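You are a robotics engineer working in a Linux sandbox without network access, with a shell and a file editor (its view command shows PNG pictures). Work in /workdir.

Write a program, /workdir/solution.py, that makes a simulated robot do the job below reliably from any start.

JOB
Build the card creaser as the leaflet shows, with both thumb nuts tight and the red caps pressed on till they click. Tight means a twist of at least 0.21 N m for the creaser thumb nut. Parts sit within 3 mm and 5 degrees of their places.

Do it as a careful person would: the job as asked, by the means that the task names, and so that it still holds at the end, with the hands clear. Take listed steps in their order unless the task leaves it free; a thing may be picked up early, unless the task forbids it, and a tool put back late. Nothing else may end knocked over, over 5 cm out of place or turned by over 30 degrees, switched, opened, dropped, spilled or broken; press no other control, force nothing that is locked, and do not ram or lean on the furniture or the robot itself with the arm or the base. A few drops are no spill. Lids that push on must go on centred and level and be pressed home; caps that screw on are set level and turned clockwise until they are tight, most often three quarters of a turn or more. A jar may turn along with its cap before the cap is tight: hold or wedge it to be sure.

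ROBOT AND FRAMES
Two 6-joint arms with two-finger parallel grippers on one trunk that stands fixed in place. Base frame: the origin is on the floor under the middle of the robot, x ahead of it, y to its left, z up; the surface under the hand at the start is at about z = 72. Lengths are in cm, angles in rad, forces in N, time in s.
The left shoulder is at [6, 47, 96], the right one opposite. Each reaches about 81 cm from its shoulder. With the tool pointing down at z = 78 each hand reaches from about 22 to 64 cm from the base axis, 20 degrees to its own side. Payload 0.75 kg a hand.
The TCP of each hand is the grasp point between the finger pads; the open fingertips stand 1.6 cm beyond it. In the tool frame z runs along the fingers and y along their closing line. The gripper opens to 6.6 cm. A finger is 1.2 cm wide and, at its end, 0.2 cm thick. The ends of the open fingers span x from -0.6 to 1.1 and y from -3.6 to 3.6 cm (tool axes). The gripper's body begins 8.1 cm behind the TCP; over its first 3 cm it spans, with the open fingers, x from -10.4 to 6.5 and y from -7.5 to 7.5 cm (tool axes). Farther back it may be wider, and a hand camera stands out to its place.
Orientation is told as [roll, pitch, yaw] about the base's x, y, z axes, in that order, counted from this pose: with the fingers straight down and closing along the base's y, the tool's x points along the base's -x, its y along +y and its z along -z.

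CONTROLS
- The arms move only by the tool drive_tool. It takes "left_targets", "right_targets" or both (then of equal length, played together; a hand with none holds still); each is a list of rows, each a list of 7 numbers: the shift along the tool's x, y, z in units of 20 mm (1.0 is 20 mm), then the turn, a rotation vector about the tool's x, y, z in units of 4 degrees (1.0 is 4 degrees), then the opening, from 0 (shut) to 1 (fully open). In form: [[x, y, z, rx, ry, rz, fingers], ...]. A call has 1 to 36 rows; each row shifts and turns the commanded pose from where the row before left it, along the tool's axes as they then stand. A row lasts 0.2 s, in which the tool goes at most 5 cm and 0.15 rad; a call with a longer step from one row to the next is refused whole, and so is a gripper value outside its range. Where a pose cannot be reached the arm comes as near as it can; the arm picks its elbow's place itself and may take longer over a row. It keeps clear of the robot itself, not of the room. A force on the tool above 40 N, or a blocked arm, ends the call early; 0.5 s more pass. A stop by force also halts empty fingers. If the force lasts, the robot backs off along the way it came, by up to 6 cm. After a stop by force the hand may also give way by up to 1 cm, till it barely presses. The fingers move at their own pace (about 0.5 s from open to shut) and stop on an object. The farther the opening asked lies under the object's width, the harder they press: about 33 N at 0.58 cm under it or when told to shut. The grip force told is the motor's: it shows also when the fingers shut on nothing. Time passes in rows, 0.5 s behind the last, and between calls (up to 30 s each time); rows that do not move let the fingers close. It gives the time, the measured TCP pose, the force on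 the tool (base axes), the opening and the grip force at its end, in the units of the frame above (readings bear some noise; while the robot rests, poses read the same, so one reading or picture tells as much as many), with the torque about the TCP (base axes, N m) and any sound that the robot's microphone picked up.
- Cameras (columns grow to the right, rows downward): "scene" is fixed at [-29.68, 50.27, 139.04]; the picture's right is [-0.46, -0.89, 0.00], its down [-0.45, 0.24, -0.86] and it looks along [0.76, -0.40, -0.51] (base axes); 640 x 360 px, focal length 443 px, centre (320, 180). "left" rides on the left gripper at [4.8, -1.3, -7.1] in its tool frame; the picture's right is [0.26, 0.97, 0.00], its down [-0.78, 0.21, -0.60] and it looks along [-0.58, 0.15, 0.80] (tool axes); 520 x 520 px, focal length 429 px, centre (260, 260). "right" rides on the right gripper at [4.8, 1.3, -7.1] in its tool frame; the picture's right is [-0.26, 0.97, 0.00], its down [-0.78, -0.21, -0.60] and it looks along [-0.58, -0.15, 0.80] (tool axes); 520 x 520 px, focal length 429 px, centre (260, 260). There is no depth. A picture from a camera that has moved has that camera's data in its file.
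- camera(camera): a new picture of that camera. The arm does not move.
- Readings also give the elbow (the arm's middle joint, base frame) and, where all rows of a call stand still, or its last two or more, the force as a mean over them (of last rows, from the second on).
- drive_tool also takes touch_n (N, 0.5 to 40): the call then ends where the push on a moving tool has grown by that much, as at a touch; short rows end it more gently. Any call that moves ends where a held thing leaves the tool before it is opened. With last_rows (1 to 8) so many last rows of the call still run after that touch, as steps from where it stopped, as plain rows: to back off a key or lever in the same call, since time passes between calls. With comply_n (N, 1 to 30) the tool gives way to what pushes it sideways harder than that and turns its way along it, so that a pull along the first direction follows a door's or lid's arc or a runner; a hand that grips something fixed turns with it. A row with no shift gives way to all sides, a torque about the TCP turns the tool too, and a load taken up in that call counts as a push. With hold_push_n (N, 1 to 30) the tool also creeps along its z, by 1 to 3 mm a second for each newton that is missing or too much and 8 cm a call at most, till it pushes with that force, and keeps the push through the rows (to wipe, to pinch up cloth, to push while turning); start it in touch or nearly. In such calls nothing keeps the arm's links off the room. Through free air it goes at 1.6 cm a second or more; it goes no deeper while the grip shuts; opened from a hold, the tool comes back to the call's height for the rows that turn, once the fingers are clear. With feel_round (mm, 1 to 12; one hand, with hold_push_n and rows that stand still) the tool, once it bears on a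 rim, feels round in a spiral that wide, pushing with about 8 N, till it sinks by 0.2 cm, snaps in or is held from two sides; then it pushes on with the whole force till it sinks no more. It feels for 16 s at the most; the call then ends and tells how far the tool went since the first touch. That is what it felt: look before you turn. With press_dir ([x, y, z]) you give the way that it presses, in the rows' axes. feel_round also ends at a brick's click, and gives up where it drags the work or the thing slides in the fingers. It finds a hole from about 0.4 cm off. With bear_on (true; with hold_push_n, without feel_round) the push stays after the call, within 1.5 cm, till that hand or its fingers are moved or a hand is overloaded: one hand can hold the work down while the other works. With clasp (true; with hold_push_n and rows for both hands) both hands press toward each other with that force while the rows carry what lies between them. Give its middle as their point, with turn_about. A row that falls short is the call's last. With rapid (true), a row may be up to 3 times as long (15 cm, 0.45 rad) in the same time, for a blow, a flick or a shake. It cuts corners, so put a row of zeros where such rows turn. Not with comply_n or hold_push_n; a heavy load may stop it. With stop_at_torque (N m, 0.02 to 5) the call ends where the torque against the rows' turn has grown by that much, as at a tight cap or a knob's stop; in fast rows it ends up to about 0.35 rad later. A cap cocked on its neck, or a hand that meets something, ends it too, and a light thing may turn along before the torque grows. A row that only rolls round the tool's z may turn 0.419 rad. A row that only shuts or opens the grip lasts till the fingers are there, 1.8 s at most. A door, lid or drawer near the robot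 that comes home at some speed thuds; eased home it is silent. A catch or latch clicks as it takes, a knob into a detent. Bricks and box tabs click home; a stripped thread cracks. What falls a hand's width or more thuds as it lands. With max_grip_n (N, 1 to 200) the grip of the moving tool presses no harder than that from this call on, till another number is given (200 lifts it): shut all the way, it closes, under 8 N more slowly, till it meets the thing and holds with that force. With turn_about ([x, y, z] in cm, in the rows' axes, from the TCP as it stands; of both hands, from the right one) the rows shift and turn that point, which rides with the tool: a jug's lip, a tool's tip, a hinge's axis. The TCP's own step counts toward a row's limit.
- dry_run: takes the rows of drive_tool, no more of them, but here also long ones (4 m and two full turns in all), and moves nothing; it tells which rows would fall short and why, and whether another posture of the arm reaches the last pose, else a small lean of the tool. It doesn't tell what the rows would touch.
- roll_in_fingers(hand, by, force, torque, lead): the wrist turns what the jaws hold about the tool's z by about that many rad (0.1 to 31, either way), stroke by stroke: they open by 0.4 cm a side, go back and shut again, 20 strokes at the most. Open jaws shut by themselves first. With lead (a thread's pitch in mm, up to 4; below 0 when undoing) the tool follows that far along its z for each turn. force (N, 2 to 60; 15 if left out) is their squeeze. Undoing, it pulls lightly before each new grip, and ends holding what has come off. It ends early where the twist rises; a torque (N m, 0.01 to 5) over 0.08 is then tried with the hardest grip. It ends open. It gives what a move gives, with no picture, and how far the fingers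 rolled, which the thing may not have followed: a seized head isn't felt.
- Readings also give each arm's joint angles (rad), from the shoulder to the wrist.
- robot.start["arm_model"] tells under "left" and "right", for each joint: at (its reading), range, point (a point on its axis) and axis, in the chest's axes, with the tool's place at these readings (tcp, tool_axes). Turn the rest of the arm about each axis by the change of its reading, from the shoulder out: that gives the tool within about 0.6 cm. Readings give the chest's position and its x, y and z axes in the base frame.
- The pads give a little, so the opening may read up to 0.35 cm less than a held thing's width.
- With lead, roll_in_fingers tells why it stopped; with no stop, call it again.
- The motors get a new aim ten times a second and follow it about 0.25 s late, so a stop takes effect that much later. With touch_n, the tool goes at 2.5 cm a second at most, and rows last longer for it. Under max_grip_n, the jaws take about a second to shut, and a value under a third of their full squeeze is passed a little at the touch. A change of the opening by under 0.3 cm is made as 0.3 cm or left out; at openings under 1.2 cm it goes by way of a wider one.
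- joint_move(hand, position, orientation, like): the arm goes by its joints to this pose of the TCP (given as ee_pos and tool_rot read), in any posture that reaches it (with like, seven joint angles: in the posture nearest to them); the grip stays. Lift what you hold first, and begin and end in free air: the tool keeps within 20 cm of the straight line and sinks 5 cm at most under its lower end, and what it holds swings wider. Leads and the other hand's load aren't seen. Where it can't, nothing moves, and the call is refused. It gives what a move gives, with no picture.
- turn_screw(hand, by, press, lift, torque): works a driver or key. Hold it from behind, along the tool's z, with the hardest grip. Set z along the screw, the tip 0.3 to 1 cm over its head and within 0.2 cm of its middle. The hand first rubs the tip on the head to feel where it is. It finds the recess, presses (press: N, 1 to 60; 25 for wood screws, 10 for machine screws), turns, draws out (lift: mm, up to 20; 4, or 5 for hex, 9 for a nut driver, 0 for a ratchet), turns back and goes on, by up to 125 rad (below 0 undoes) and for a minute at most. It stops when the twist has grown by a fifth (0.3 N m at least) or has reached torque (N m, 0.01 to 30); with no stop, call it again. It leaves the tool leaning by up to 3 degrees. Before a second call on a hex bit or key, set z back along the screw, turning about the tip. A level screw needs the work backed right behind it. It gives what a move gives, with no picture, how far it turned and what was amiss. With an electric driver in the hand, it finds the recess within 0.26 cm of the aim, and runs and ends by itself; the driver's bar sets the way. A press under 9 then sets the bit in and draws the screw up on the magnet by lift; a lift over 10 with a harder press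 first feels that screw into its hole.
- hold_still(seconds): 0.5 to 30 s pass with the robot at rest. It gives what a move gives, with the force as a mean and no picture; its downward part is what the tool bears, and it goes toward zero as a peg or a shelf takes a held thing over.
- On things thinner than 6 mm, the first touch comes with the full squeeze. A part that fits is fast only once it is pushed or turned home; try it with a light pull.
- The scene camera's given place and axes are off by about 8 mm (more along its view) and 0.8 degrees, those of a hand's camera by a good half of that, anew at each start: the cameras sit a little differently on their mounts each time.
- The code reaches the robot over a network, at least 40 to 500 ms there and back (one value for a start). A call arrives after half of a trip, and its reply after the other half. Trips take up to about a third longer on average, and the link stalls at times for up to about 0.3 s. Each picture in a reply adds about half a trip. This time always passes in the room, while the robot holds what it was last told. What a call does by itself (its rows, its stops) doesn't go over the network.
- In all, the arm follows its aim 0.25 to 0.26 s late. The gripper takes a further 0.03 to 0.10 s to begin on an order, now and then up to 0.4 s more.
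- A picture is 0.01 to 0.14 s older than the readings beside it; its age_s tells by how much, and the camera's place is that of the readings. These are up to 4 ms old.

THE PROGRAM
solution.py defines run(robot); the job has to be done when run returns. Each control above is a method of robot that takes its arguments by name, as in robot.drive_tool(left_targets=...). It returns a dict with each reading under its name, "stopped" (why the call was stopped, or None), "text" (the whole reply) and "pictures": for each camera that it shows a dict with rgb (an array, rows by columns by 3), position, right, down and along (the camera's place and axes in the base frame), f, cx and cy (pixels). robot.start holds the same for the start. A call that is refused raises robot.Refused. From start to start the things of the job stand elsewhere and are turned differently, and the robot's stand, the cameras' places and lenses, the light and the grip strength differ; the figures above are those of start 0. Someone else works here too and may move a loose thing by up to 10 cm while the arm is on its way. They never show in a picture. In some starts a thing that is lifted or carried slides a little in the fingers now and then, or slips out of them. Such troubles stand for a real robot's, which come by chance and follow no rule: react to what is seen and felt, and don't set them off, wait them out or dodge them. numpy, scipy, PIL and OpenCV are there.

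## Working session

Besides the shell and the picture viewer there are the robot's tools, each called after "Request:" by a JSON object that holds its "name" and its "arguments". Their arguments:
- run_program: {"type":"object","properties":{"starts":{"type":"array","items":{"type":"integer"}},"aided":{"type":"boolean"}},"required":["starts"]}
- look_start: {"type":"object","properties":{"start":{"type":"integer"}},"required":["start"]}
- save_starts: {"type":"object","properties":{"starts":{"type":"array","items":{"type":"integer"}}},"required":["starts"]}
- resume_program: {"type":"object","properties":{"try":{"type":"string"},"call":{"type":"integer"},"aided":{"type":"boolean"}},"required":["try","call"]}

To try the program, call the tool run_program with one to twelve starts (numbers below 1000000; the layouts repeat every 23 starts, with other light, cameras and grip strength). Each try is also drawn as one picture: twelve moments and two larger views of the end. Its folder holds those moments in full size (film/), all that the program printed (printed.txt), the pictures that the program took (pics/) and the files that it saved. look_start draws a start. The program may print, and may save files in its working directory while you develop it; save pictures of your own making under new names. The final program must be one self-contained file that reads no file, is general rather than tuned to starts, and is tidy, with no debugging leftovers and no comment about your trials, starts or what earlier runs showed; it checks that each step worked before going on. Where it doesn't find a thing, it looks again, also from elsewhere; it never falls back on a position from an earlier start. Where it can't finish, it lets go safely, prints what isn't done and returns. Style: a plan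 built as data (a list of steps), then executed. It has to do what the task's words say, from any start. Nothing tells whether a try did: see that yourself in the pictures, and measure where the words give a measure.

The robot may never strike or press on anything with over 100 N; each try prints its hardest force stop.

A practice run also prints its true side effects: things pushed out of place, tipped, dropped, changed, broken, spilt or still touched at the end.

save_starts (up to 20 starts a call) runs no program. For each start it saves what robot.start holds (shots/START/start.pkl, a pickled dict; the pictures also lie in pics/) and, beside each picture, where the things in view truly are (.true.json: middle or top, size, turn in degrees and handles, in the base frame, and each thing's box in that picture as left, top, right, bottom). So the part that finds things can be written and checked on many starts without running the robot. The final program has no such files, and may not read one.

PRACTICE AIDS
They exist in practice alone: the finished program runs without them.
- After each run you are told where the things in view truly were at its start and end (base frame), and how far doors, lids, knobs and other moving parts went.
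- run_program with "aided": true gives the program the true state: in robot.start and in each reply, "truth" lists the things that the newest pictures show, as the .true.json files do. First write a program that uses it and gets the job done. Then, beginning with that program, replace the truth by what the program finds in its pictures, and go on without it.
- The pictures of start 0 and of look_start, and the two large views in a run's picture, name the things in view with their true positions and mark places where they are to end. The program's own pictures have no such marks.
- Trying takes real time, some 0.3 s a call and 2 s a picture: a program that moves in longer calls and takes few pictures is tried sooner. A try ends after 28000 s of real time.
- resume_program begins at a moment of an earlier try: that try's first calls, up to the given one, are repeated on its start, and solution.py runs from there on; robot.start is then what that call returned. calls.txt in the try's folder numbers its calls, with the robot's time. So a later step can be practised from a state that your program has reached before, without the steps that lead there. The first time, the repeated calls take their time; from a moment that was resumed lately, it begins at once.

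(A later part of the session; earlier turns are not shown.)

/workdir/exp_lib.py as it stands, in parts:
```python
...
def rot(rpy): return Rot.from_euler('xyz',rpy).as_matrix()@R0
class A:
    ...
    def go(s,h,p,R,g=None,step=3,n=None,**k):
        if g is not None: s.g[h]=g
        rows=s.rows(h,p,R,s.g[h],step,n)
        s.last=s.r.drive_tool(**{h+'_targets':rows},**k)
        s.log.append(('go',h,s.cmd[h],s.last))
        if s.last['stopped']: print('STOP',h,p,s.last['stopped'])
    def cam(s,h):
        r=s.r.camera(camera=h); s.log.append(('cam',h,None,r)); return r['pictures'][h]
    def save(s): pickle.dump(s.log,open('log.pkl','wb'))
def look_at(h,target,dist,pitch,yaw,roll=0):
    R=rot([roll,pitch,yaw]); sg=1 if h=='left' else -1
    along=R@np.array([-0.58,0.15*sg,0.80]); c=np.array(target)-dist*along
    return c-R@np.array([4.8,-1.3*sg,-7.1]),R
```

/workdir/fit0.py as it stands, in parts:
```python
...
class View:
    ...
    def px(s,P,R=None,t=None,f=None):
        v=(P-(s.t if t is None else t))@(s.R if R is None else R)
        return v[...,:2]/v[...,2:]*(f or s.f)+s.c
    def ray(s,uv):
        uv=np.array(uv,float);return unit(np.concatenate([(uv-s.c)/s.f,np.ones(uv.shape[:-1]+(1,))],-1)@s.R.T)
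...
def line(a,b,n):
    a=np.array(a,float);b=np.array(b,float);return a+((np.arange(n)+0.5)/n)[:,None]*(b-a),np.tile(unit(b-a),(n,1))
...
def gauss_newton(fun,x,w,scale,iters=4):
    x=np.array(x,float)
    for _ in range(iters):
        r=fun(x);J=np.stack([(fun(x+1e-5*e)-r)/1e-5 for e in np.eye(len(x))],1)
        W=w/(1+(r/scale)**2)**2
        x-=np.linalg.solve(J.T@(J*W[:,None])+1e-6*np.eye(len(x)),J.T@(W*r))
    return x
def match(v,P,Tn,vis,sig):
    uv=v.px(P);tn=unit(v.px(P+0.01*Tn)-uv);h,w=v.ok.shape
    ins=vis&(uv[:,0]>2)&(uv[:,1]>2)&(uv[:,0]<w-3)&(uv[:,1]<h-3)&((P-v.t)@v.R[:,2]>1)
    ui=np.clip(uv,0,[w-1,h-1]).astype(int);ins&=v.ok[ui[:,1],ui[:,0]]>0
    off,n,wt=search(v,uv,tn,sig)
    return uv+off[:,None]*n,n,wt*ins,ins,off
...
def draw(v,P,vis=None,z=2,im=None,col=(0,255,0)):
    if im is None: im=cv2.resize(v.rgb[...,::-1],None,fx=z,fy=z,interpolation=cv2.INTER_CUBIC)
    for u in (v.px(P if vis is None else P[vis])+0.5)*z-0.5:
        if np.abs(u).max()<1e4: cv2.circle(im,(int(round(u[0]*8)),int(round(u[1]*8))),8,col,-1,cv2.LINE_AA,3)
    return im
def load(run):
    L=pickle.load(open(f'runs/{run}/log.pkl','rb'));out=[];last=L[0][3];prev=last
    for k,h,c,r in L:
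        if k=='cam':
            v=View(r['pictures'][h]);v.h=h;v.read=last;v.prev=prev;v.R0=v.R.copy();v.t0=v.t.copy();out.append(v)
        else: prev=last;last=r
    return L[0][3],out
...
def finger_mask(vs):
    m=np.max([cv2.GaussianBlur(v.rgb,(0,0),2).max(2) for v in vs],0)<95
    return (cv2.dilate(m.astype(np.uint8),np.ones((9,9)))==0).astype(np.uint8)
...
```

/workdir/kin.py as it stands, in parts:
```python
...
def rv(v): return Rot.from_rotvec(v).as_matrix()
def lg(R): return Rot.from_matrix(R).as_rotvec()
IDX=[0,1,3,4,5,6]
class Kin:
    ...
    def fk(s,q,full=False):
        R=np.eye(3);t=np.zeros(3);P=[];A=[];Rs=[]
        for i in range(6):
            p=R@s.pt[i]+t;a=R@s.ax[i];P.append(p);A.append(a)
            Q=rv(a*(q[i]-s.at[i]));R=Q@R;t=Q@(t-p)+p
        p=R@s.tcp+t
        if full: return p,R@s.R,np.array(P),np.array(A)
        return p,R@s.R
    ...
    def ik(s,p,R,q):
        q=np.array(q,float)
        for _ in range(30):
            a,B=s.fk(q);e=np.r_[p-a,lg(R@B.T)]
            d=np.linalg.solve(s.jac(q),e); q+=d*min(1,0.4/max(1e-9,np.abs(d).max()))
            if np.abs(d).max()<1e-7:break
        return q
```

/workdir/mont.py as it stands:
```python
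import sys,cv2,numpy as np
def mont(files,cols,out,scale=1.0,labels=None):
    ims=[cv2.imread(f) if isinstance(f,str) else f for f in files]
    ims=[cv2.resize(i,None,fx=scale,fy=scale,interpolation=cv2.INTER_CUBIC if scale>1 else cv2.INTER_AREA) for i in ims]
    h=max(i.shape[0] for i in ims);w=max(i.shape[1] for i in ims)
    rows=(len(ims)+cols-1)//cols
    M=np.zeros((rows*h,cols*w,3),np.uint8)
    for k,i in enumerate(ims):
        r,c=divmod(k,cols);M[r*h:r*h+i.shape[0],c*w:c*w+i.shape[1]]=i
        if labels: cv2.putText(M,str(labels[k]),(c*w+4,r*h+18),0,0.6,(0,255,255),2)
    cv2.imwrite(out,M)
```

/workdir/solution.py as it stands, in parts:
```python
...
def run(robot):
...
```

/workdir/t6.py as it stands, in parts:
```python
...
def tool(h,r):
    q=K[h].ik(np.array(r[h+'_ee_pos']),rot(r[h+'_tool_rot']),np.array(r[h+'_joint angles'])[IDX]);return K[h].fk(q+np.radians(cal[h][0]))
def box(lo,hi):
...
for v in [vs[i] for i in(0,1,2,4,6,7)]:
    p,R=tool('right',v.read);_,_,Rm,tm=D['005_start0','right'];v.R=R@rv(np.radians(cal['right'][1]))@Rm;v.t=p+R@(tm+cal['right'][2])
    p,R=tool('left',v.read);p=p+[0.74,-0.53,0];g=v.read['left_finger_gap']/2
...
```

View /workdir/v/b.png

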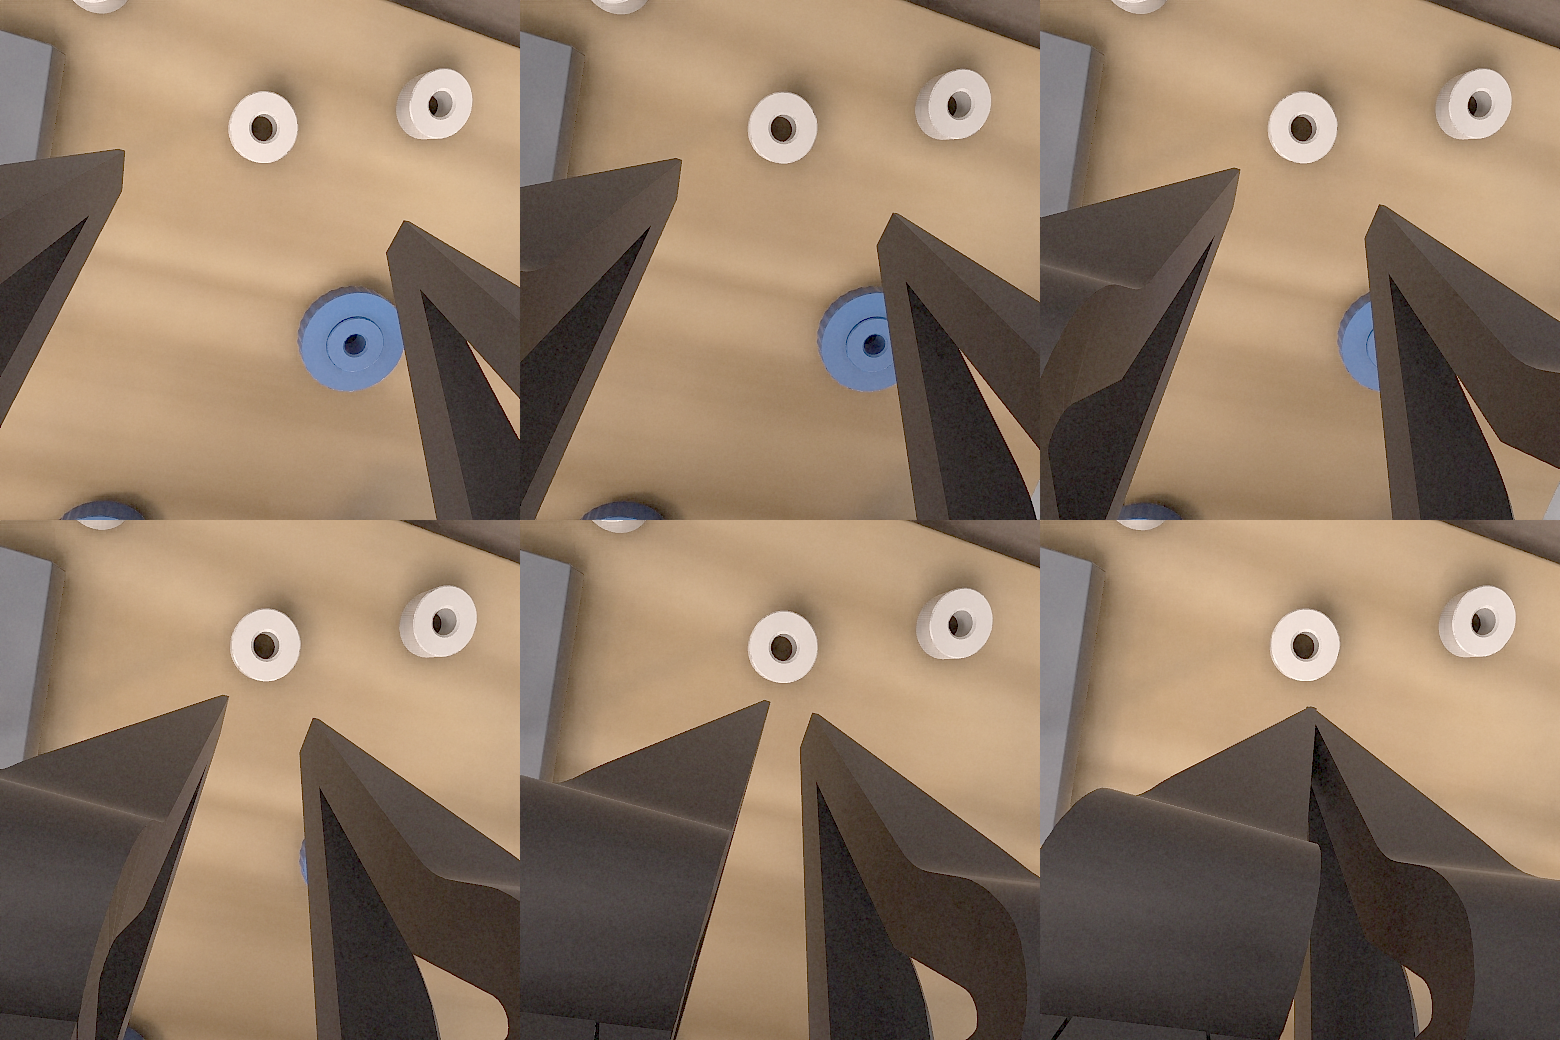

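```bash
cd /workdir; cat > t7.py <<'E'
from fit0 import *
from mont import mont
np.set_printoptions(precision=3,suppress=True,linewidth=200)
D=pickle.load(open('D.pkl','rb'))
def finger(g,gap,s):
    a0,a1,i0,i1,o0,o1=g
    return np.array([[x*a,s*(gap/2+y),z] for a,ys,z in((a0,(i0,o0),1.6),(a1,(i1,o1),-4.0)) for x in(-1,1) for y in ys])
def pts(g,gap,pairs):
    E=[line(finger(g,gap,s)[i],finger(g,gap,s)[j],n) for s,i,j,n in pairs];return np.vstack([e[0] for e in E]),np.vstack([e[1] for e in E])
def sil(v,g,gap):
    out=[]
    for s in(1,-1):
        F=finger(g,gap,s);u=v.px(F);h=cv2.convexHull(u.astype(np.float32),returnPoints=False)[:,0]
        for i,j in zip(h,np.roll(h,1)):
            if min(i,j)<4: out.append((s,i,j,30 if max(i,j)>3 else int(np.clip(np.linalg.norm(u[i]-u[j])/4,1,10))))
    return out
sets=[]
for run in('006_start3','006_start5'):
    st,vs=load(run)
    for h in('right','left'):
        V=[v for v in vs if v.h==h][:5];_,_,Rm,tm=D['005'+run[3:],h]
        for v in V: v.gap=v.read[h+'_finger_gap']
        sets.append([V,Rm.copy(),tm.copy(),Rm,tm]);print(h,[v.gap for v in V],tm,Rm.T.round(3).tolist())
g=np.array([0.6,2.3,0,0.2,0.15,2.1])
for it,sig in enumerate([25,20,15,10,8,6,4,3,2,2,2]):
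    M=[]
    for k,(V,R,t,_,_) in enumerate(sets):
        for v in V:
            v.R,v.t=R,t;pr=sil(v,g,v.gap);P,T=pts(g,v.gap,pr);tg,n,w,ins,off=match(v,P,T,np.ones(len(P),bool),sig);M.append((k,v,pr,tg,n,w))
    def f(x):
        return np.concatenate([((v.px(pts(g+x[:6],v.gap,pr)[0],rv(x[6+6*k:9+6*k])@v.R,v.t+x[9+6*k:12+6*k])-tg)*n).sum(1) for k,v,pr,tg,n,w in M]+[x[:6]*(3 if it>2 else 300)]+[lg(rv(x[6+6*k:9+6*k])@s[1]@s[3].T)*100 for k,s in enumerate(sets)])
    w=np.concatenate([m[5] for m in M]+[np.ones(18)]);x=gauss_newton(f,np.zeros(30),w,sig,2);g+=x[:6]
    for k,s in enumerate(sets): s[1]=rv(x[6+6*k:9+6*k])@s[1];s[2]=s[2]+x[9+6*k:12+6*k]
print(g,np.median(np.abs(f(x))[w>0]))
for s in sets: print(np.degrees(lg(s[1]@s[3].T)),s[2]-s[4])
mont([draw(v,pts(g,v.gap,pr)[0],None,1) for k,v,pr,*_ in M[::7]],3,'v/a.png')
E
python3 t7.py
```

```text
right [6.59, 4.99, 3.31, 1.99, 1.01] [ 4.842  1.303 -7.128] [[-0.256, 0.967, 0.0], [-0.776, -0.206, -0.596], [-0.576, -0.153, 0.803]]
left [6.59, 4.99, 3.31, 1.99, 1.01] [ 4.783 -1.333 -7.026] [[0.255, 0.967, 0.001], [-0.776, 0.205, -0.596], [-0.577, 0.152, 0.803]]
right [6.61, 5.01, 3.3, 1.99, 1.01] [ 4.84   1.213 -7.101] [[-0.257, 0.966, 0.0], [-0.776, -0.206, -0.596], [-0.576, -0.153, 0.803]]
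left [6.61, 5.01, 3.3, 1.99, 1.01] [ 4.754 -1.232 -7.033] [[0.256, 0.967, 0.0], [-0.776, 0.205, -0.597], [-0.577, 0.153, 0.802]]
[ 0.507  2.039 -0.004  0.536  0.172  2.721] 0.16707603043712924
[-0.249 -3.707  0.255] [-0.252  0.172  0.485]
[ 0.291 -4.368 -0.201] [ 0.657 -0.041  0.153]
[-0.507 -4.142  0.401] [ 0.86   0.053 -0.47 ]
[-0.158 -3.994 -0.244] [0.174 0.188 0.539]
```

View /workdir/v/a.png

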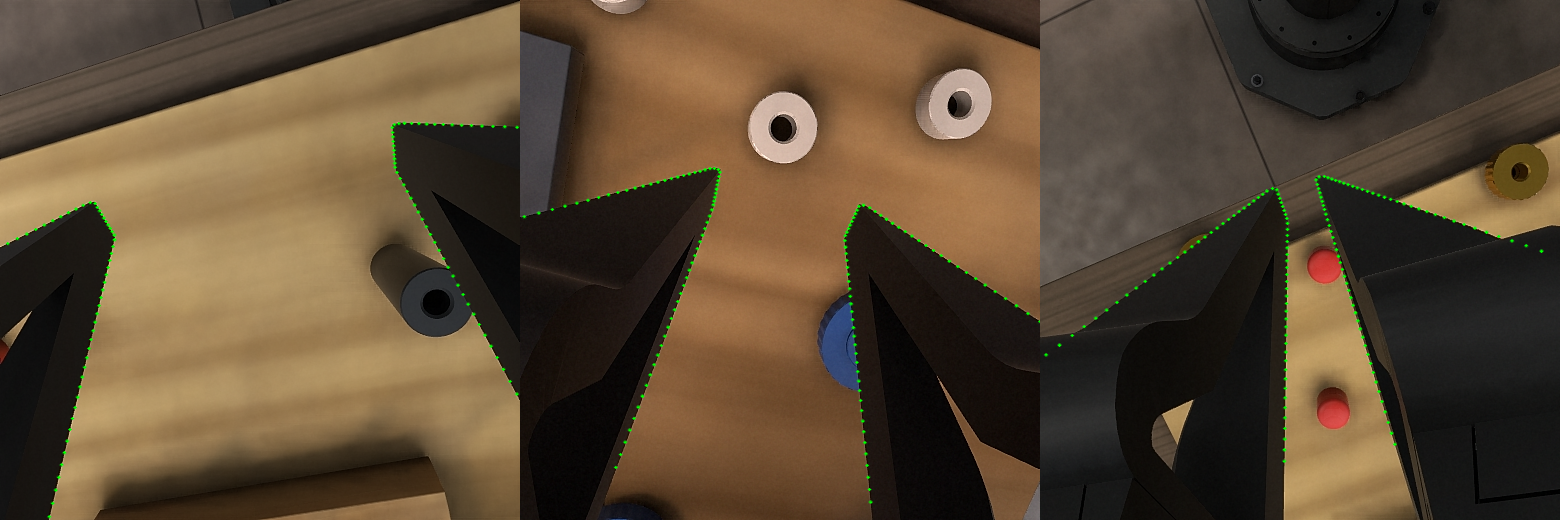

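```bash
cd /workdir; python3 - <<'E'
s=open('t7.py').read()
s=s.replace("a0,a1,i0,i1,o0,o1=g","a0,a1,i0,i1,o0,o1,c0,c1,sk=g").replace("[[x*a,s*(gap/2+y),z] for a,ys,z in((a0,(i0,o0),1.6),(a1,(i1,o1),-4.0))","[[c+x*a,s*(gap/2+y),z+(x*sk if z>0 else 0)] for c,a,ys,z in((c0,a0,(i0,o0),1.6),(c1,a1,(i1,o1),-4.0))")
s=s.replace("g=np.array([0.6,2.3,0,0.2,0.15,2.1])","g=np.array([0.51,2.04,0,0.54,0.17,2.72,0.3,-0.1,0])\nPR={0:([-0.13,0.5,-0.09],[-0.56,0.09,0.52]),1:([0.17,-0.2,-0.02],[0.31,-0.09,-0.08]),3:([-0.03,0.17,-0.08],[-0.08,0.2,0.24])}")
s=s.replace("x[:6]","x[:9]").replace("6+6*k:9+6*k","@A").replace("9+6*k:12+6*k","12+6*k:15+6*k").replace("@A","9+6*k:12+6*k")
s=s.replace("+[lg(rv(x[9+6*k:12+6*k])@s[1]@s[3].T)*100 for k,s in enumerate(sets)])","+[np.r_[(np.degrees(lg(rv(x[9+6*k:12+6*k])@s[1]@s[3].T))-PR[k][0])*[0,3,0],(s[2]+x[12+6*k:15+6*k]-s[4]-PR[k][1])*[5,0,0]] for k,s in enumerate(sets) if k in PR])").replace("np.ones(18)","np.ones(27)").replace("np.zeros(30)","np.zeros(33)")
open('t7b.py','w').write(s)
E
python3 t7b.py | tail -5
cat exp_lib.py > solution.py; cat >> solution.py <<'E'
def run(robot):
    a=A(robot)
    def shot(h,t,d,pitch,yaw,roll=0):
        p,R=look_at(h,t,d,pitch,yaw,roll)
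        a.go(h,p,R,step=1.5);a.last=robot.hold_still(seconds=1.5);a.log.append(('hold',h,None,a.last));a.cam(h)
        if any('reach' in k for k in a.last): print('reach',t)
    a.go('left',[35,35,105],rot([0,0,0]))
    for t in ([31,-20,73],[32,-36,73],[38,-41,74],[62,-38,73]):
        shot('right',t,26,0.45,0.3); shot('right',t,22,0.0,0.9 if t[0]<50 else -0.3)
    shot('right',[56,-32,77],28,-0.4,0);shot('right',[56,-32,77],28,-0.1,0.7);shot('right',[56,-32,77],30,0.3,0)
    a.go('right',[30,-30,100],rot([0,0,0]))
    shot('left',[38,24,74],17,0.4,0);shot('left',[38,24,74],17,-0.4,0);shot('left',[38,17,74],17,-0.3,-0.9)
    shot('left',[33,26,74],17,0.2,-1.2)
    shot('left',[66,54,82],24,-0.5,0.7);shot('left',[72,48,79],20,-0.4,0.7);shot('left',[62,56,78],18,-0.4,0.7)
    a.save()
E
```

```text
[ 0.5    2.061 -0.007  0.561  0.164  2.68   0.337 -0.14   0.012] 0.14204185589053747
[-0.214  0.651  0.242] [-0.549  0.172  0.175]
[ 0.107 -0.005 -0.395] [ 0.332 -0.083 -0.213]
[-0.444  0.219  0.425] [ 0.487  0.059 -0.857]
[-0.215  0.365 -0.249] [-0.113  0.182  0.203]
```

Request:
{"name": "run_program", "arguments": {"starts": [0], "aided": true}}

```text
start 0: the program ran to its end; ended at 90 s after 56 calls; force stops 0; side effects: none; picture: runs/008_start0/film.png
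truly, at the start (base frame, cm): steel axle middle [56.0, -26.5, 79.0], turned -90.0 degrees; steel axle middle [56.0, -32.5, 79.0], turned -90.0 degrees; creasing wheel middle [38.0, 25.0, 73.9], turned -90.0 degrees; spacer ring middle [31.7, 27.0, 73.4], turned -179.0 degrees; creasing wheel middle [49.0, 9.6, 73.9], turned 179.0 degrees; spacer ring middle [52.6, -5.0, 73.9], turned 104.0 degrees; creasing wheel middle [33.2, -10.4, 73.9], turned 108.0 degrees; spacer ring middle [59.9, 10.1, 73.9], turned 115.0 degrees; creasing wheel middle [49.1, 27.3, 73.9], turned -161.0 degrees; spacer ring middle [40.6, 6.4, 73.9], turned -33.0 degrees; creasing wheel middle [37.8, 17.1, 73.9], turned -151.0 degrees; spacer ring middle [61.3, 20.3, 73.9], turned -137.0 degrees; post sleeve middle [43.3, -26.6, 76.8], turned -52.0 degrees; post sleeve middle [48.0, -37.8, 76.8], turned -103.0 degrees; bridge plate middle [63.3, -13.1, 73.4], turned -85.0 degrees; feed guide middle [56.0, -39.0, 77.8], turned -90.0 degrees
truly, at the end (base frame, cm): steel axle middle [56.0, -26.5, 79.0], turned -90.0 degrees; steel axle middle [56.0, -32.5, 79.0], turned -90.0 degrees; creasing wheel middle [38.0, 25.0, 73.9], turned -90.0 degrees; spacer ring middle [31.7, 27.0, 73.4], turned -179.0 degrees; creasing wheel middle [49.0, 9.6, 73.9], turned 179.0 degrees; spacer ring middle [52.6, -5.0, 73.9], turned 104.0 degrees; creasing wheel middle [33.2, -10.4, 73.9], turned 108.0 degrees; spacer ring middle [59.9, 10.1, 73.9], turned 115.0 degrees; creasing wheel middle [49.1, 27.3, 73.9], turned -161.0 degrees; spacer ring middle [40.6, 6.4, 73.9], turned -33.0 degrees; creasing wheel middle [37.8, 17.1, 73.9], turned -151.0 degrees; spacer ring middle [61.3, 20.3, 73.9], turned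 -137.0 degrees; post sleeve middle [43.3, -26.6, 76.8], turned -52.0 degrees; post sleeve middle [48.0, -37.8, 76.8], turned -103.0 degrees; bridge plate middle [63.3, -13.1, 73.4], turned -85.0 degrees; feed guide middle [56.0, -39.0, 77.8], turned -90.0 degrees
```

```bash
cd /workdir; python3 -c "
from mont import *
import glob
f=sorted(glob.glob('runs/008_start0/pics/*_[rl]*.png'))[2:]
mont(f,6,'v/a.png',0.62,labels=[x[-13:-4] for x in f])"
```

```text
(no output)
```

View /workdir/v/a.png

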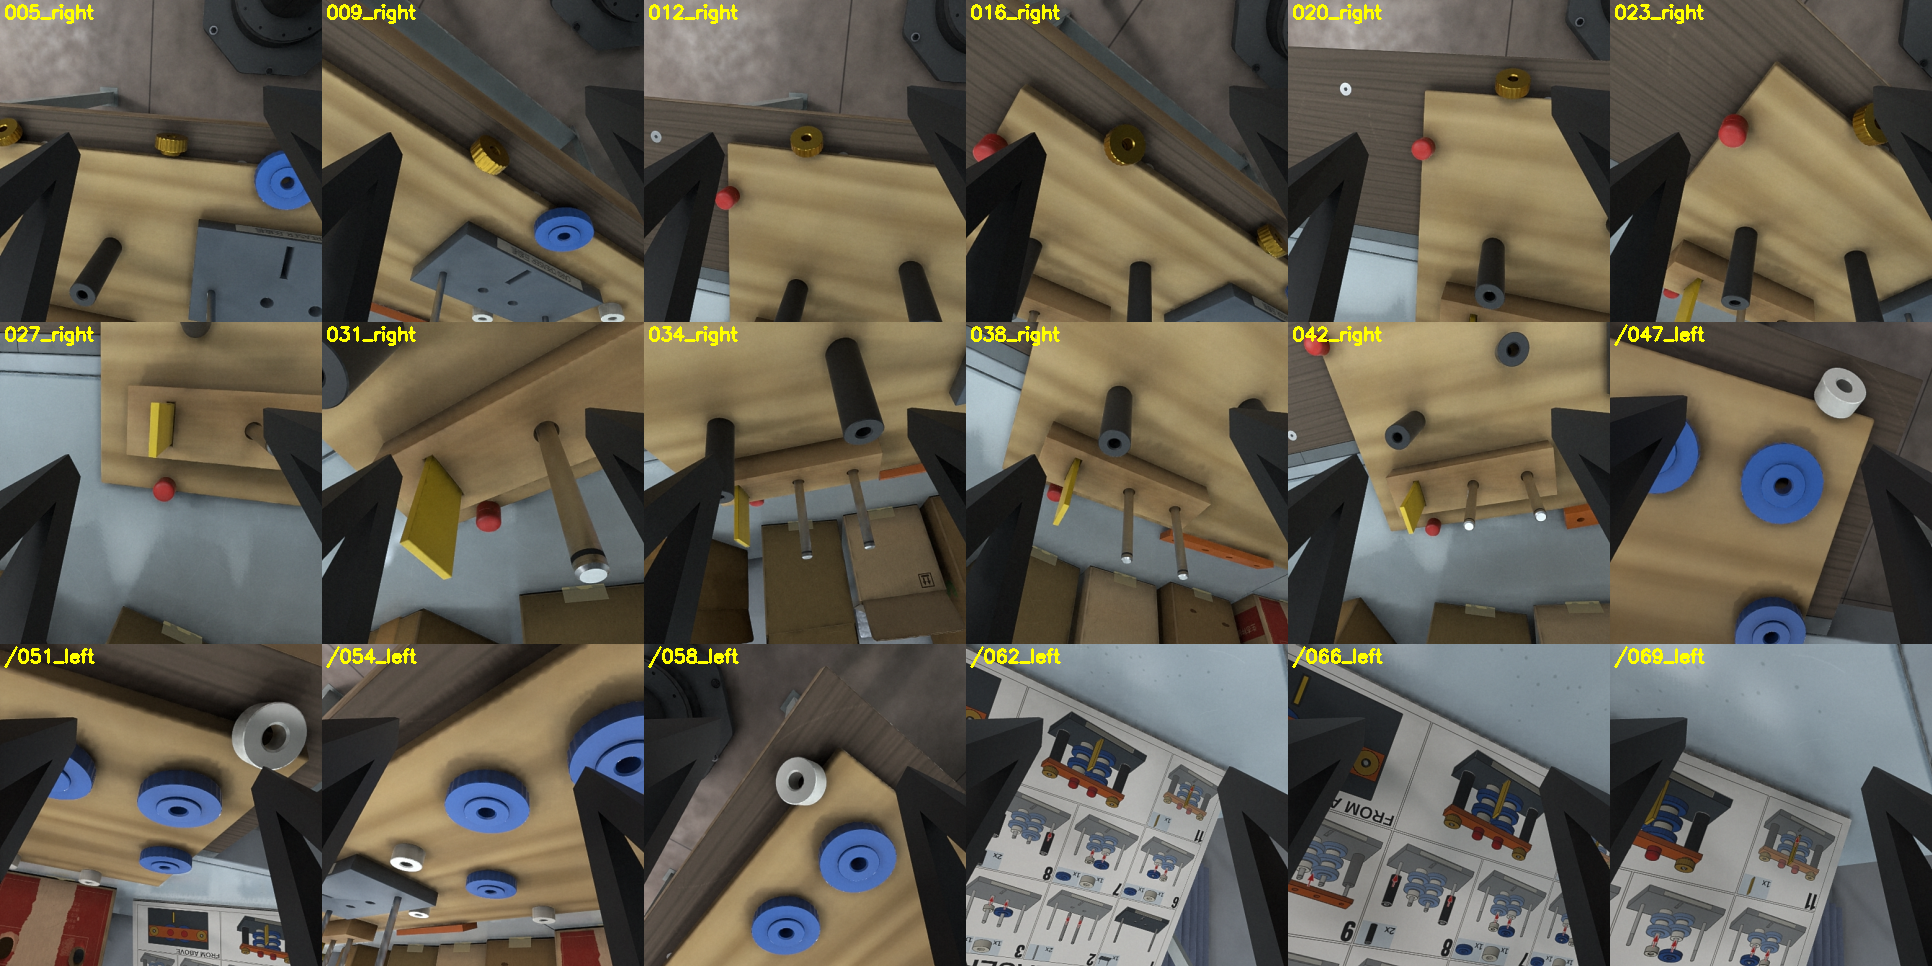

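```bash
cd /workdir
python3 -c "
from mont import *
d='runs/008_start0/pics/'
def c(f,x,y,r=70,s=420): return cv2.resize(cv2.imread(d+f+'.png')[max(0,y-r):y+r,max(0,x-r):x+r],(s,s),interpolation=cv2.INTER_CUBIC)
def R(i): return cv2.rotate(i,cv2.ROTATE_180)
mont([c('009_right',270,250,50),c('016_right',255,233,50),c('023_right',197,210,45),c('031_right',430,385,70),c('054_left',268,255,85),R(c('062_left',210,190,110)),R(c('066_left',330,250,110)),c('031_right',200,300,120)],4,'v/a.png')"
```

```text
(no output)
```

View /workdir/v/a.png

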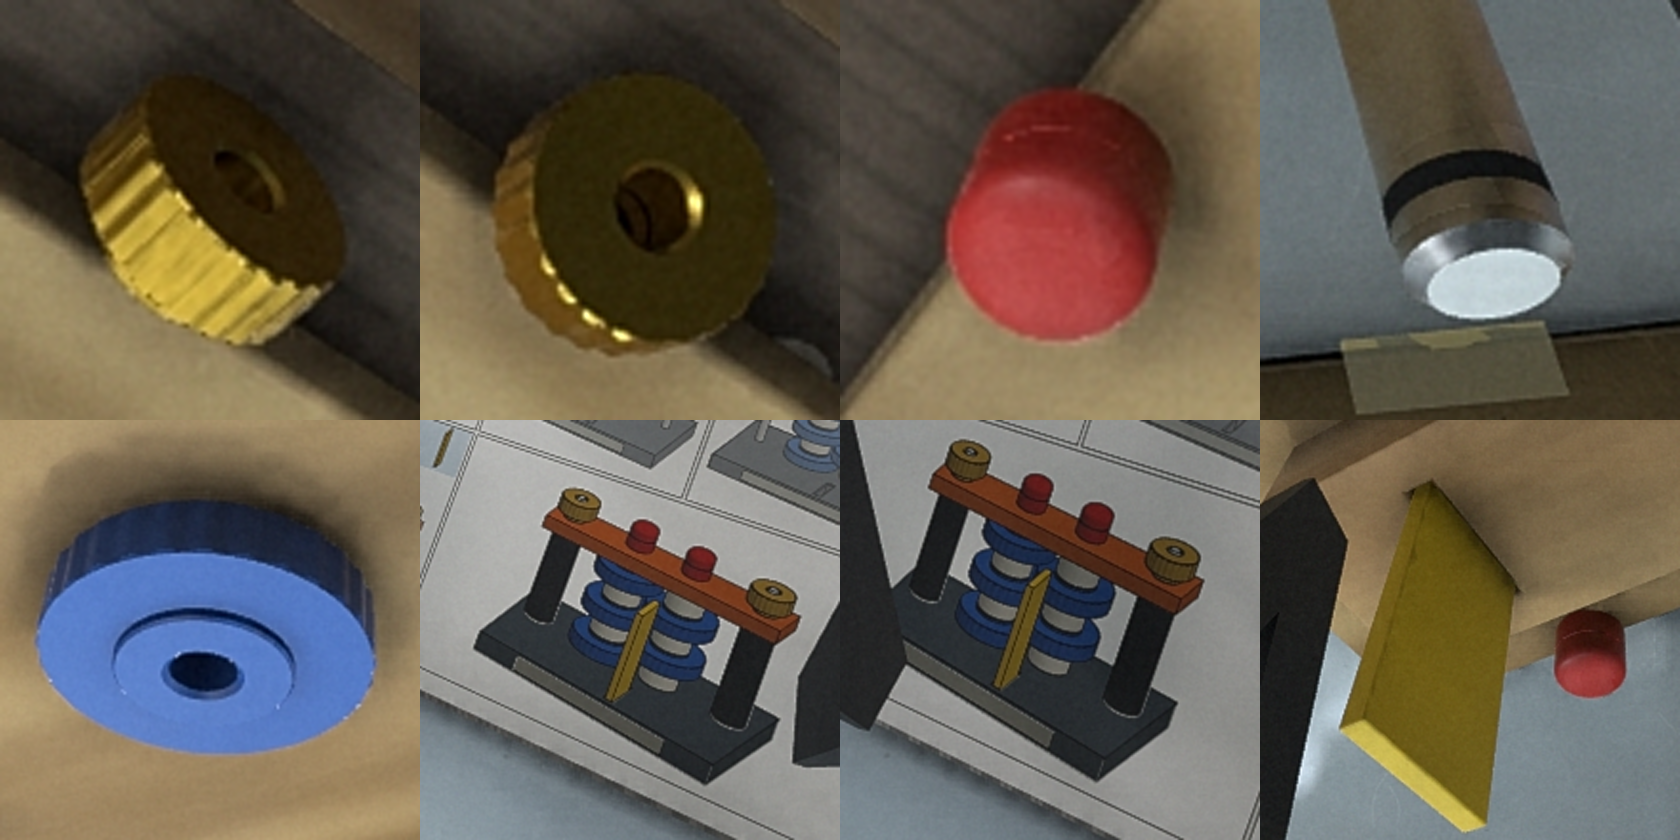

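```bash
mkdir -p /workdir/src; cd /workdir; cat > src/a_geom.py <<'E'
"""Builds the card creaser: finds each part with the hand cameras, grips it, and fits it as the leaflet shows.

Lengths are in cm and angles in rad. Poses are 4x4 matrices in the robot's base frame.
"""
import itertools
from dataclasses import dataclass, field

import cv2
import numpy as np
from scipy.spatial.transform import Rotation

X, Y, Z = np.eye(3)
HANDS = ("left", "right")
TABLE_Z, BOARD_Z, PLATE_Z = 72.0, 73.2, 74.8


class Setback(Exception):
    """An attempt went wrong; the step can be tried again."""


# ---------------------------------------------------------------- geometry

def unit(v):
    v = np.asarray(v, float)
    return v / np.maximum(np.linalg.norm(v, axis=-1, keepdims=True), 1e-12)


def norm(v):
    return float(np.linalg.norm(v))


def angle(a, b):
    return float(np.arccos(np.clip(unit(a) @ unit(b), -1, 1)))


def turn(rotvec):
    rotvec = np.asarray(rotvec, float)
    return cv2.Rodrigues(rotvec)[0] if rotvec.ndim == 1 else Rotation.from_rotvec(rotvec).as_matrix()


def rotvec(matrix):
    return Rotation.from_matrix(matrix).as_rotvec()


def turn_onto(a, b):
    """The smallest rotation that takes direction a to direction b."""
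    axis = np.cross(a, b)
    if norm(axis) < 1e-9:
        axis = np.cross(a, X if abs(a[0]) < 0.9 else Y)
    return turn(unit(axis) * angle(a, b))


def pose(position=(0, 0, 0), rotation=None):
    rotation = np.eye(3) if rotation is None else rotation
    out = np.zeros(np.broadcast_shapes(np.shape(position)[:-1], rotation.shape[:-2]) + (4, 4))
    out[..., :3, :3], out[..., :3, 3], out[..., 3, 3] = rotation, position, 1
    return out


def inverse(frame):
    back = np.swapaxes(frame[..., :3, :3], -1, -2)
    return pose(-(back @ frame[..., :3, 3:])[..., 0], back)


def apply(frame, points):
    return points @ frame[:3, :3].T + frame[:3, 3]


def shifted(frame, shift):
    out = np.array(frame)
    out[..., :3, 3] += shift
    return out


def nudged(frame, change):
    """The frame shifted by change[:3] and turned about its own origin by change[3:]."""
    return pose(frame[:3, 3] + change[:3], turn(change[3:6]) @ frame[:3, :3])


def difference(frame, origin):
    return np.r_[frame[:3, 3] - origin[:3, 3], rotvec(frame[:3, :3] @ origin[:3, :3].T)]


def spun(frame, by):
    """The frame turned about its own z axis."""
    return frame @ pose(rotation=turn(np.multiply.outer(by, Z)))


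def solve_robustly(residuals, start, weights, scales, rounds=3):
    """Gauss-Newton in which residuals far beyond their scale lose their say."""
    x = np.array(start, float)
    for _ in range(rounds):
        r = residuals(x)
        jacobian = np.stack([(residuals(x + 1e-5 * e) - r) / 1e-5 for e in np.eye(len(x))], 1)
        w = weights / (1 + (r / scales) ** 2) ** 2
        x -= np.linalg.solve(jacobian.T @ (jacobian * w[:, None]) + 1e-6 * np.eye(len(x)), jacobian.T @ (w * r))
    return x

E
cat > src/b_shapes.py <<'E'

# ---------------------------------------------------------------- shapes

def segment(a, b, spacing):
    a, b = np.asarray(a, float), np.asarray(b, float)
    count = max(1, int(norm(b - a) / spacing))
    return a + ((np.arange(count) + 0.5) / count)[:, None] * (b - a), np.tile(unit(b - a), (count, 1))


def circle(centre, radius, spacing):
    a = np.linspace(0, 2 * np.pi, max(8, int(2 * np.pi * radius / spacing)), endpoint=False)
    out = np.c_[np.cos(a), np.sin(a), 0 * a]
    return centre + radius * out, np.cross(Z, out)


@dataclass
class Shape:
    """A rigid thing as it stands in the finished creaser.

    turned: (x, y, profile) of each round body; a profile lists (radius, z, is the rim sharp) from foot to top
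    blocks: (low corner, high corner) of each box
    holes: (x, y, z, radius) of each hole's mouth
    lines: further straight edges
    """
    turned: list = field(default_factory=list)
    blocks: list = field(default_factory=list)
    holes: list = field(default_factory=list)
    lines: list = field(default_factory=list)

    def __post_init__(self):
        self.drums = [(x, y, min(a[0], b[0]), a[1], b[1]) for x, y, profile in self.turned
                      for a, b in zip(profile, profile[1:]) if b[1] > a[1]]
        bodies = [np.vstack([circle(np.array([x, y, z]), r, r / 4)[0] for r, z, _ in profile])
                  for x, y, profile in self.turned]
        bodies += [np.array(list(itertools.product(*zip(low, high)))) for low, high in self.blocks]
        self.bodies, self.corners = bodies, np.vstack(bodies)
        self.half = np.abs(self.corners).max(0)

    def edges(self, eye, spacing):
        """Points and tangents of the edges that show from an eye (own frame), and which of them rim a hole."""
        found = [segment(a, b, spacing) for a, b in self.lines]
        for low, high in self.blocks:
            corners = np.array(list(itertools.product(*zip(low, high))))
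            found += [segment(corners[i], corners[i | bit], spacing) for i in range(8) for bit in (1, 2, 4)
                      if not i & bit]
        for x, y, profile in self.turned:
            found += self.round_edges(np.array([x, y, 0.0]), profile, eye, spacing)
        plain = sum(len(points) for points, _ in found)
        found += [circle(np.array([x, y, z]), r, spacing) for x, y, z, r in self.holes]
        points, tangents = np.vstack([e[0] for e in found]), np.vstack([e[1] for e in found])
        seen = ~self.hides(points, eye)
        return points[seen], tangents[seen], (np.arange(len(points)) >= plain)[seen]

    @staticmethod
    def round_edges(foot, profile, eye, spacing):
        outline = np.array([(0, profile[0][1])] + [p[:2] for p in profile] + [(0, profile[-1][1])])
        normals = unit(np.diff(outline, axis=0)[:, ::-1] * [1, -1])
        sight, found = eye - foot, []
        for k, (r, z, sharp) in enumerate(profile):
            points, tangents = circle(foot + z * Z, r, spacing)
            if not sharp:
                out = (points - foot)[:, :2] / r
                facing = [n[0] * (out @ sight[:2] - r) + n[1] * (sight[2] - z) > 0 for n in normals[k:k + 2]]
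                points, tangents = points[facing[0] != facing[1]], tangents[facing[0] != facing[1]]
            found.append((points, tangents))
        for (r0, z0), (r1, z1), n in zip(outline[1:], outline[2:], normals[1:]):
            cosine = (r0 - n[1] / n[0] * (sight[2] - z0)) / max(norm(sight[:2]), 1e-9) if n[0] > 0.1 else 2
            for side in (1, -1) if abs(cosine) < 1 else ():
                a = np.arctan2(sight[1], sight[0]) + side * np.arccos(cosine)
                out = np.array([np.cos(a), np.sin(a), 0])
                found.append(segment(foot + r0 * out + z0 * Z, foot + r1 * out + z1 * Z, spacing))
        return found

    def hides(self, points, eye, skin=0.02):
        """Which of the points lie behind the shape as seen from the eye (own frame)."""
        way = eye - points
        way = np.where(np.abs(way) < 1e-9, 1e-9, way)
        hidden = np.zeros(len(points), bool)
        for low, high in self.blocks:
            a, b = (np.add(low, skin) - points) / way, (np.subtract(high, skin) - points) / way
            hidden |= np.maximum(np.minimum(a, b).max(1), 0) < np.minimum(np.maximum(a, b).min(1), 1)
        flat = (way[:, :2] ** 2).sum(1)
        for x, y, r, z0, z1 in self.drums:
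            off = points[:, :2] - (x, y)
            middle = -(off * way[:, :2]).sum(1) / flat
            half = np.sqrt(np.maximum(middle ** 2 - ((off ** 2).sum(1) - (r - skin) ** 2) / flat, 0))
            a, b = (z0 + skin - points[:, 2]) / way[:, 2], (z1 - skin - points[:, 2]) / way[:, 2]
            hidden |= (np.maximum(np.maximum(middle - half, np.minimum(a, b)), 0)
                       < np.minimum(np.minimum(middle + half, np.maximum(a, b)), 1))
        return hidden

    def distance(self, points):
        """Distance of points (own frame) from the solid; below zero inside it."""
        gaps = [np.abs(points - np.add(low, high) / 2) - np.subtract(high, low) / 2 for low, high in self.blocks]
        for x, y, profile in self.turned:
            z0, z1 = profile[0][1], profile[-1][1]
            gaps.append(np.stack([np.hypot(points[..., 0] - x, points[..., 1] - y) - max(p[0] for p in profile),
                                  np.abs(points[..., 2] - (z0 + z1) / 2) - (z1 - z0) / 2], -1))
        return np.min([np.linalg.norm(np.maximum(g, 0), axis=-1) + np.minimum(g.max(-1), 0) for g in gaps], 0)


def round_shape(profile, bore=0.0, ends=(0, -1)):
    return Shape(turned=[(0, 0, profile)], holes=[(0, 0, profile[end][1], bore) for end in ends if bore])


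def block_shape(half, holes=()):
    return Shape(blocks=[(np.negative(half), np.array(half))],
                 holes=[(0, y, side * half[2], r) for y, r in holes for side in (1, -1)])

E
cat > t8.py <<'E'
exec(open('src/a_geom.py').read());exec(open('src/b_shapes.py').read())
import fit0,pickle
from fit0 import load,Kin,IDX,rot,match,draw,G
from mont import mont
np.set_printoptions(precision=3,suppress=True,linewidth=200)
st,vs=load('008_start0');K={h:Kin(st,h) for h in('left','right')};D=pickle.load(open('D.pkl','rb'))
cal={'right':([1.01,0.43,-0.11,-4.36,-1.06,3.31],[0.39,-0.14,0.06],[-0.21,-0.14,0.86],[0.26,-0.38,0]),'left':([0.2,0.27,0.16,-0.82,0.28,2.42],[0.37,0.04,0.05],[-0.42,-0.13,0.16],[-0.48,0.15,0])}
for v in vs:
    h=v.h;r=v.read;q=K[h].ik(np.array(r[h+'_ee_pos']),rot(r[h+'_tool_rot']),np.array(r[h+'_joint angles'])[IDX]);p,R=K[h].fk(q+np.radians(cal[h][0]))
    _,_,Rm,tm=D['005_start0',h];v.R=R@turn(np.radians(cal[h][1]))@Rm;v.t=p+R@(tm+cal[h][2])-cal[h][3]
    v.ok=fit0.finger_mask([u for u in vs if u.h==h]) if h=='right' else v.ok
ims=[]
def go(name,mk,g,items,free):
    g=np.array(g,float);S=[]
    for views,c,ax in items:
        if len(c)==3:
            u=np.array(c[:2]);v=vs[views[0]];d=v.ray(u);c=v.t+d*(c[2]-v.t[2])/d[2]
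        S.append([views,pose(c[:3],turn_onto(Z,unit(ax))),np.zeros((len(views),3))])
    for sig in (8,6,5,4,3,2,2,1.5,1.5,1.5):
        M=[]
        for k,(views,T,sh) in enumerate(S):
            for j,i in enumerate(views):
                v=vs[i];Tj=shifted(T,sh[j]);eye=apply(inverse(Tj),v.t);sp=norm(eye)/429*2
                P,Tn,_=mk(g).edges(eye,sp);tg,n,w,ins,off=match(v,apply(Tj,P),Tn@T[:3,:3].T,np.ones(len(P),bool),sig)
                dP=[]
                for e in np.eye(len(g)):
                    Q=mk(g+1e-6*e).edges(eye,sp)[0];dP.append((Q-P)/1e-6 if Q.shape==P.shape else 0*P)
                M.append((k,j,v,P,np.stack(dP,-1),tg,n,w))
        N=len(g);o=np.cumsum([N]+[6+3*len(s[0]) for s in S])
        def f(x): return np.concatenate([((v.px(apply(shifted(nudged(S[k][1],x[o[k]:o[k]+6]),S[k][2][j]+x[o[k]+6+3*j:o[k]+9+3*j]),P+dP@x[:N]))-tg)*n).sum(1) for k,j,v,P,dP,tg,n,w in M]+[x[:N]*np.where(np.array(free)&(sig<6),3,1e4)]+[np.r_[x[o[k]+3:o[k]+6]*3,(s[2].ravel()+x[o[k]+6:o[k+1]])*20] for k,s in enumerate(S)])
        w=np.concatenate([m[-1] for m in M]);n=len(f(np.zeros(o[-1])))-len(w)
        x=solve_robustly(f,np.zeros(o[-1]),np.r_[w,np.ones(n)],np.r_[w*0+sig,np.full(n,1e9)],2);g+=x[:N]
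        for k,s in enumerate(S): s[1]=nudged(s[1],x[o[k]:o[k]+6]);s[2]=s[2]+x[o[k]+6:o[k+1]].reshape(-1,3)
    print(name,g,[(s[1][:3,3].round(2).tolist(),s[1][:3,2].round(2).tolist()) for s in S])
    for k,j,v,P,*_ in M[:3]:
        Q=apply(shifted(S[k][1],S[k][2][j]),P);u=v.px(Q);c=(u.max(0)+u.min(0))/2;r=np.ptp(u,axis=0).max()/2+8;z=120/r
        im=cv2.warpAffine(v.rgb[...,::-1].copy(),np.array([[z,0,120-z*c[0]],[0,z,120-z*c[1]]]),(240,240),flags=cv2.INTER_CUBIC)
        for a in ((u-c)*z+120).round().astype(int): cv2.circle(im,tuple(a),0,(0,255,0),-1)
        ims.append(im)
go('nut',lambda g:round_shape([(g[0],-g[2]/2,1),(g[0],g[2]/2-g[3],0),(g[1],g[2]/2-g[3],1),(g[1],g[2]/2,1)],g[4]),[0.75,1.3,1.5,1.0,0.45],[([0,1],(277,233,73.3),[-1,0,0.1]),([3,2,4],(255,233,73.3),[-0.7,0,0.7])],[1]*5)
go('cap',lambda g:round_shape([(g[0],-g[1]/2,1),(g[0],g[1]/2-g[2],0),(g[0]-0.3*g[2],g[1]/2-0.3*g[2],0),(g[0]-g[2],g[1]/2,0)]),[0.85,1.5,0.25],[([5,4,2],(197,210,74),Z),([7,6],(268,313,74),Z)],[1,1,0])
go('wheel',lambda g:round_shape([(g[0],-.7,1),(g[0],g[2],0),(g[1],g[2],1),(g[1],g[3],1),(g[0],g[3],0),(g[0],.7,1)],g[4]),[1.3,2.6,-0.55,0.55,0.6],[([12,11,14],(38,25,73.9,0),Z),([13],(37.8,17.1,73.9,0),Z)],[1,0,1,1,1])
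go('ring',lambda g:round_shape([(g[0],-g[1],1),(g[0],g[1],1)],g[2]),[1.4,0.7,0.6],[([12,11,14],(31.7,27,73.4,0),[-0.66,0,0.75])],[0,1,1])
go('sleeve',lambda g:round_shape([(g[0],-g[1],1),(g[0],g[1],1)],g[2]),[1.2,3.55,0.5],[([9,10,4,5],(48,-37.8,76.75,0),Z)],[1,0,1])
go('axle',lambda g:round_shape([(g[0],-2,0),(g[0],5.25-g[3],1),(g[0],5.25-g[4],1),(g[0],5.25-g[2],1),(g[1],5.25,1)]),[0.5,0.35,0.15,0.8,0.5],[([7,8,9,10],(56,-32.5,79.05,0),Z)],[0,1,1,1,1])
go('guide',lambda g:block_shape(g),[1.6,0.25,4],[([7,6,9,10],(56,-39,77.8,0),Z)],[1,1,0])
go('rack',lambda g:block_shape(g),[2.5,9.5,1.3],[([10,9,8,6,7],(56,-32.5,74.5,0),Z)],[1,1,1])
mont(ims,8,'v/a.png')
E
python3 t8.py
```

```text
nut [0.851 1.464 1.592 1.105 0.509] [([31.24, -20.67, 73.37], [-1.0, 0.04, -0.0]), ([31.62, -38.0, 73.16], [-0.81, -0.0, 0.59])]
cap [0.979 1.691 0.25 ] [([38.01, -45.7, 73.81], [0.02, -0.0, 1.0]), ([62.03, -39.51, 73.66], [0.01, -0.0, 1.0])]
wheel [ 1.355  2.6   -0.44   0.566  0.528] [([38.33, 24.85, 73.47], [0.01, -0.0, 1.0]), ([38.12, 16.8, 73.48], [0.01, -0.0, 1.0])]
ring [1.4  0.67 0.52] [([31.94, 26.87, 73.25], [-0.66, -0.02, 0.75])]
sleeve [1.177 3.55  0.508] [([48.07, -37.94, 76.38], [0.0, 0.0, 1.0])]
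axle [0.5   0.286 0.204 0.688 0.407] [([56.1, -32.67, 78.75], [0.01, 0.0, 1.0])]
guide [1.589 0.226 4.   ] [([56.02, -39.23, 77.42], [0.01, 0.01, 1.0])]
rack [2.772 9.439 1.369] [([56.0, -33.19, 74.28], [0.01, 0.0, 1.0])]
```

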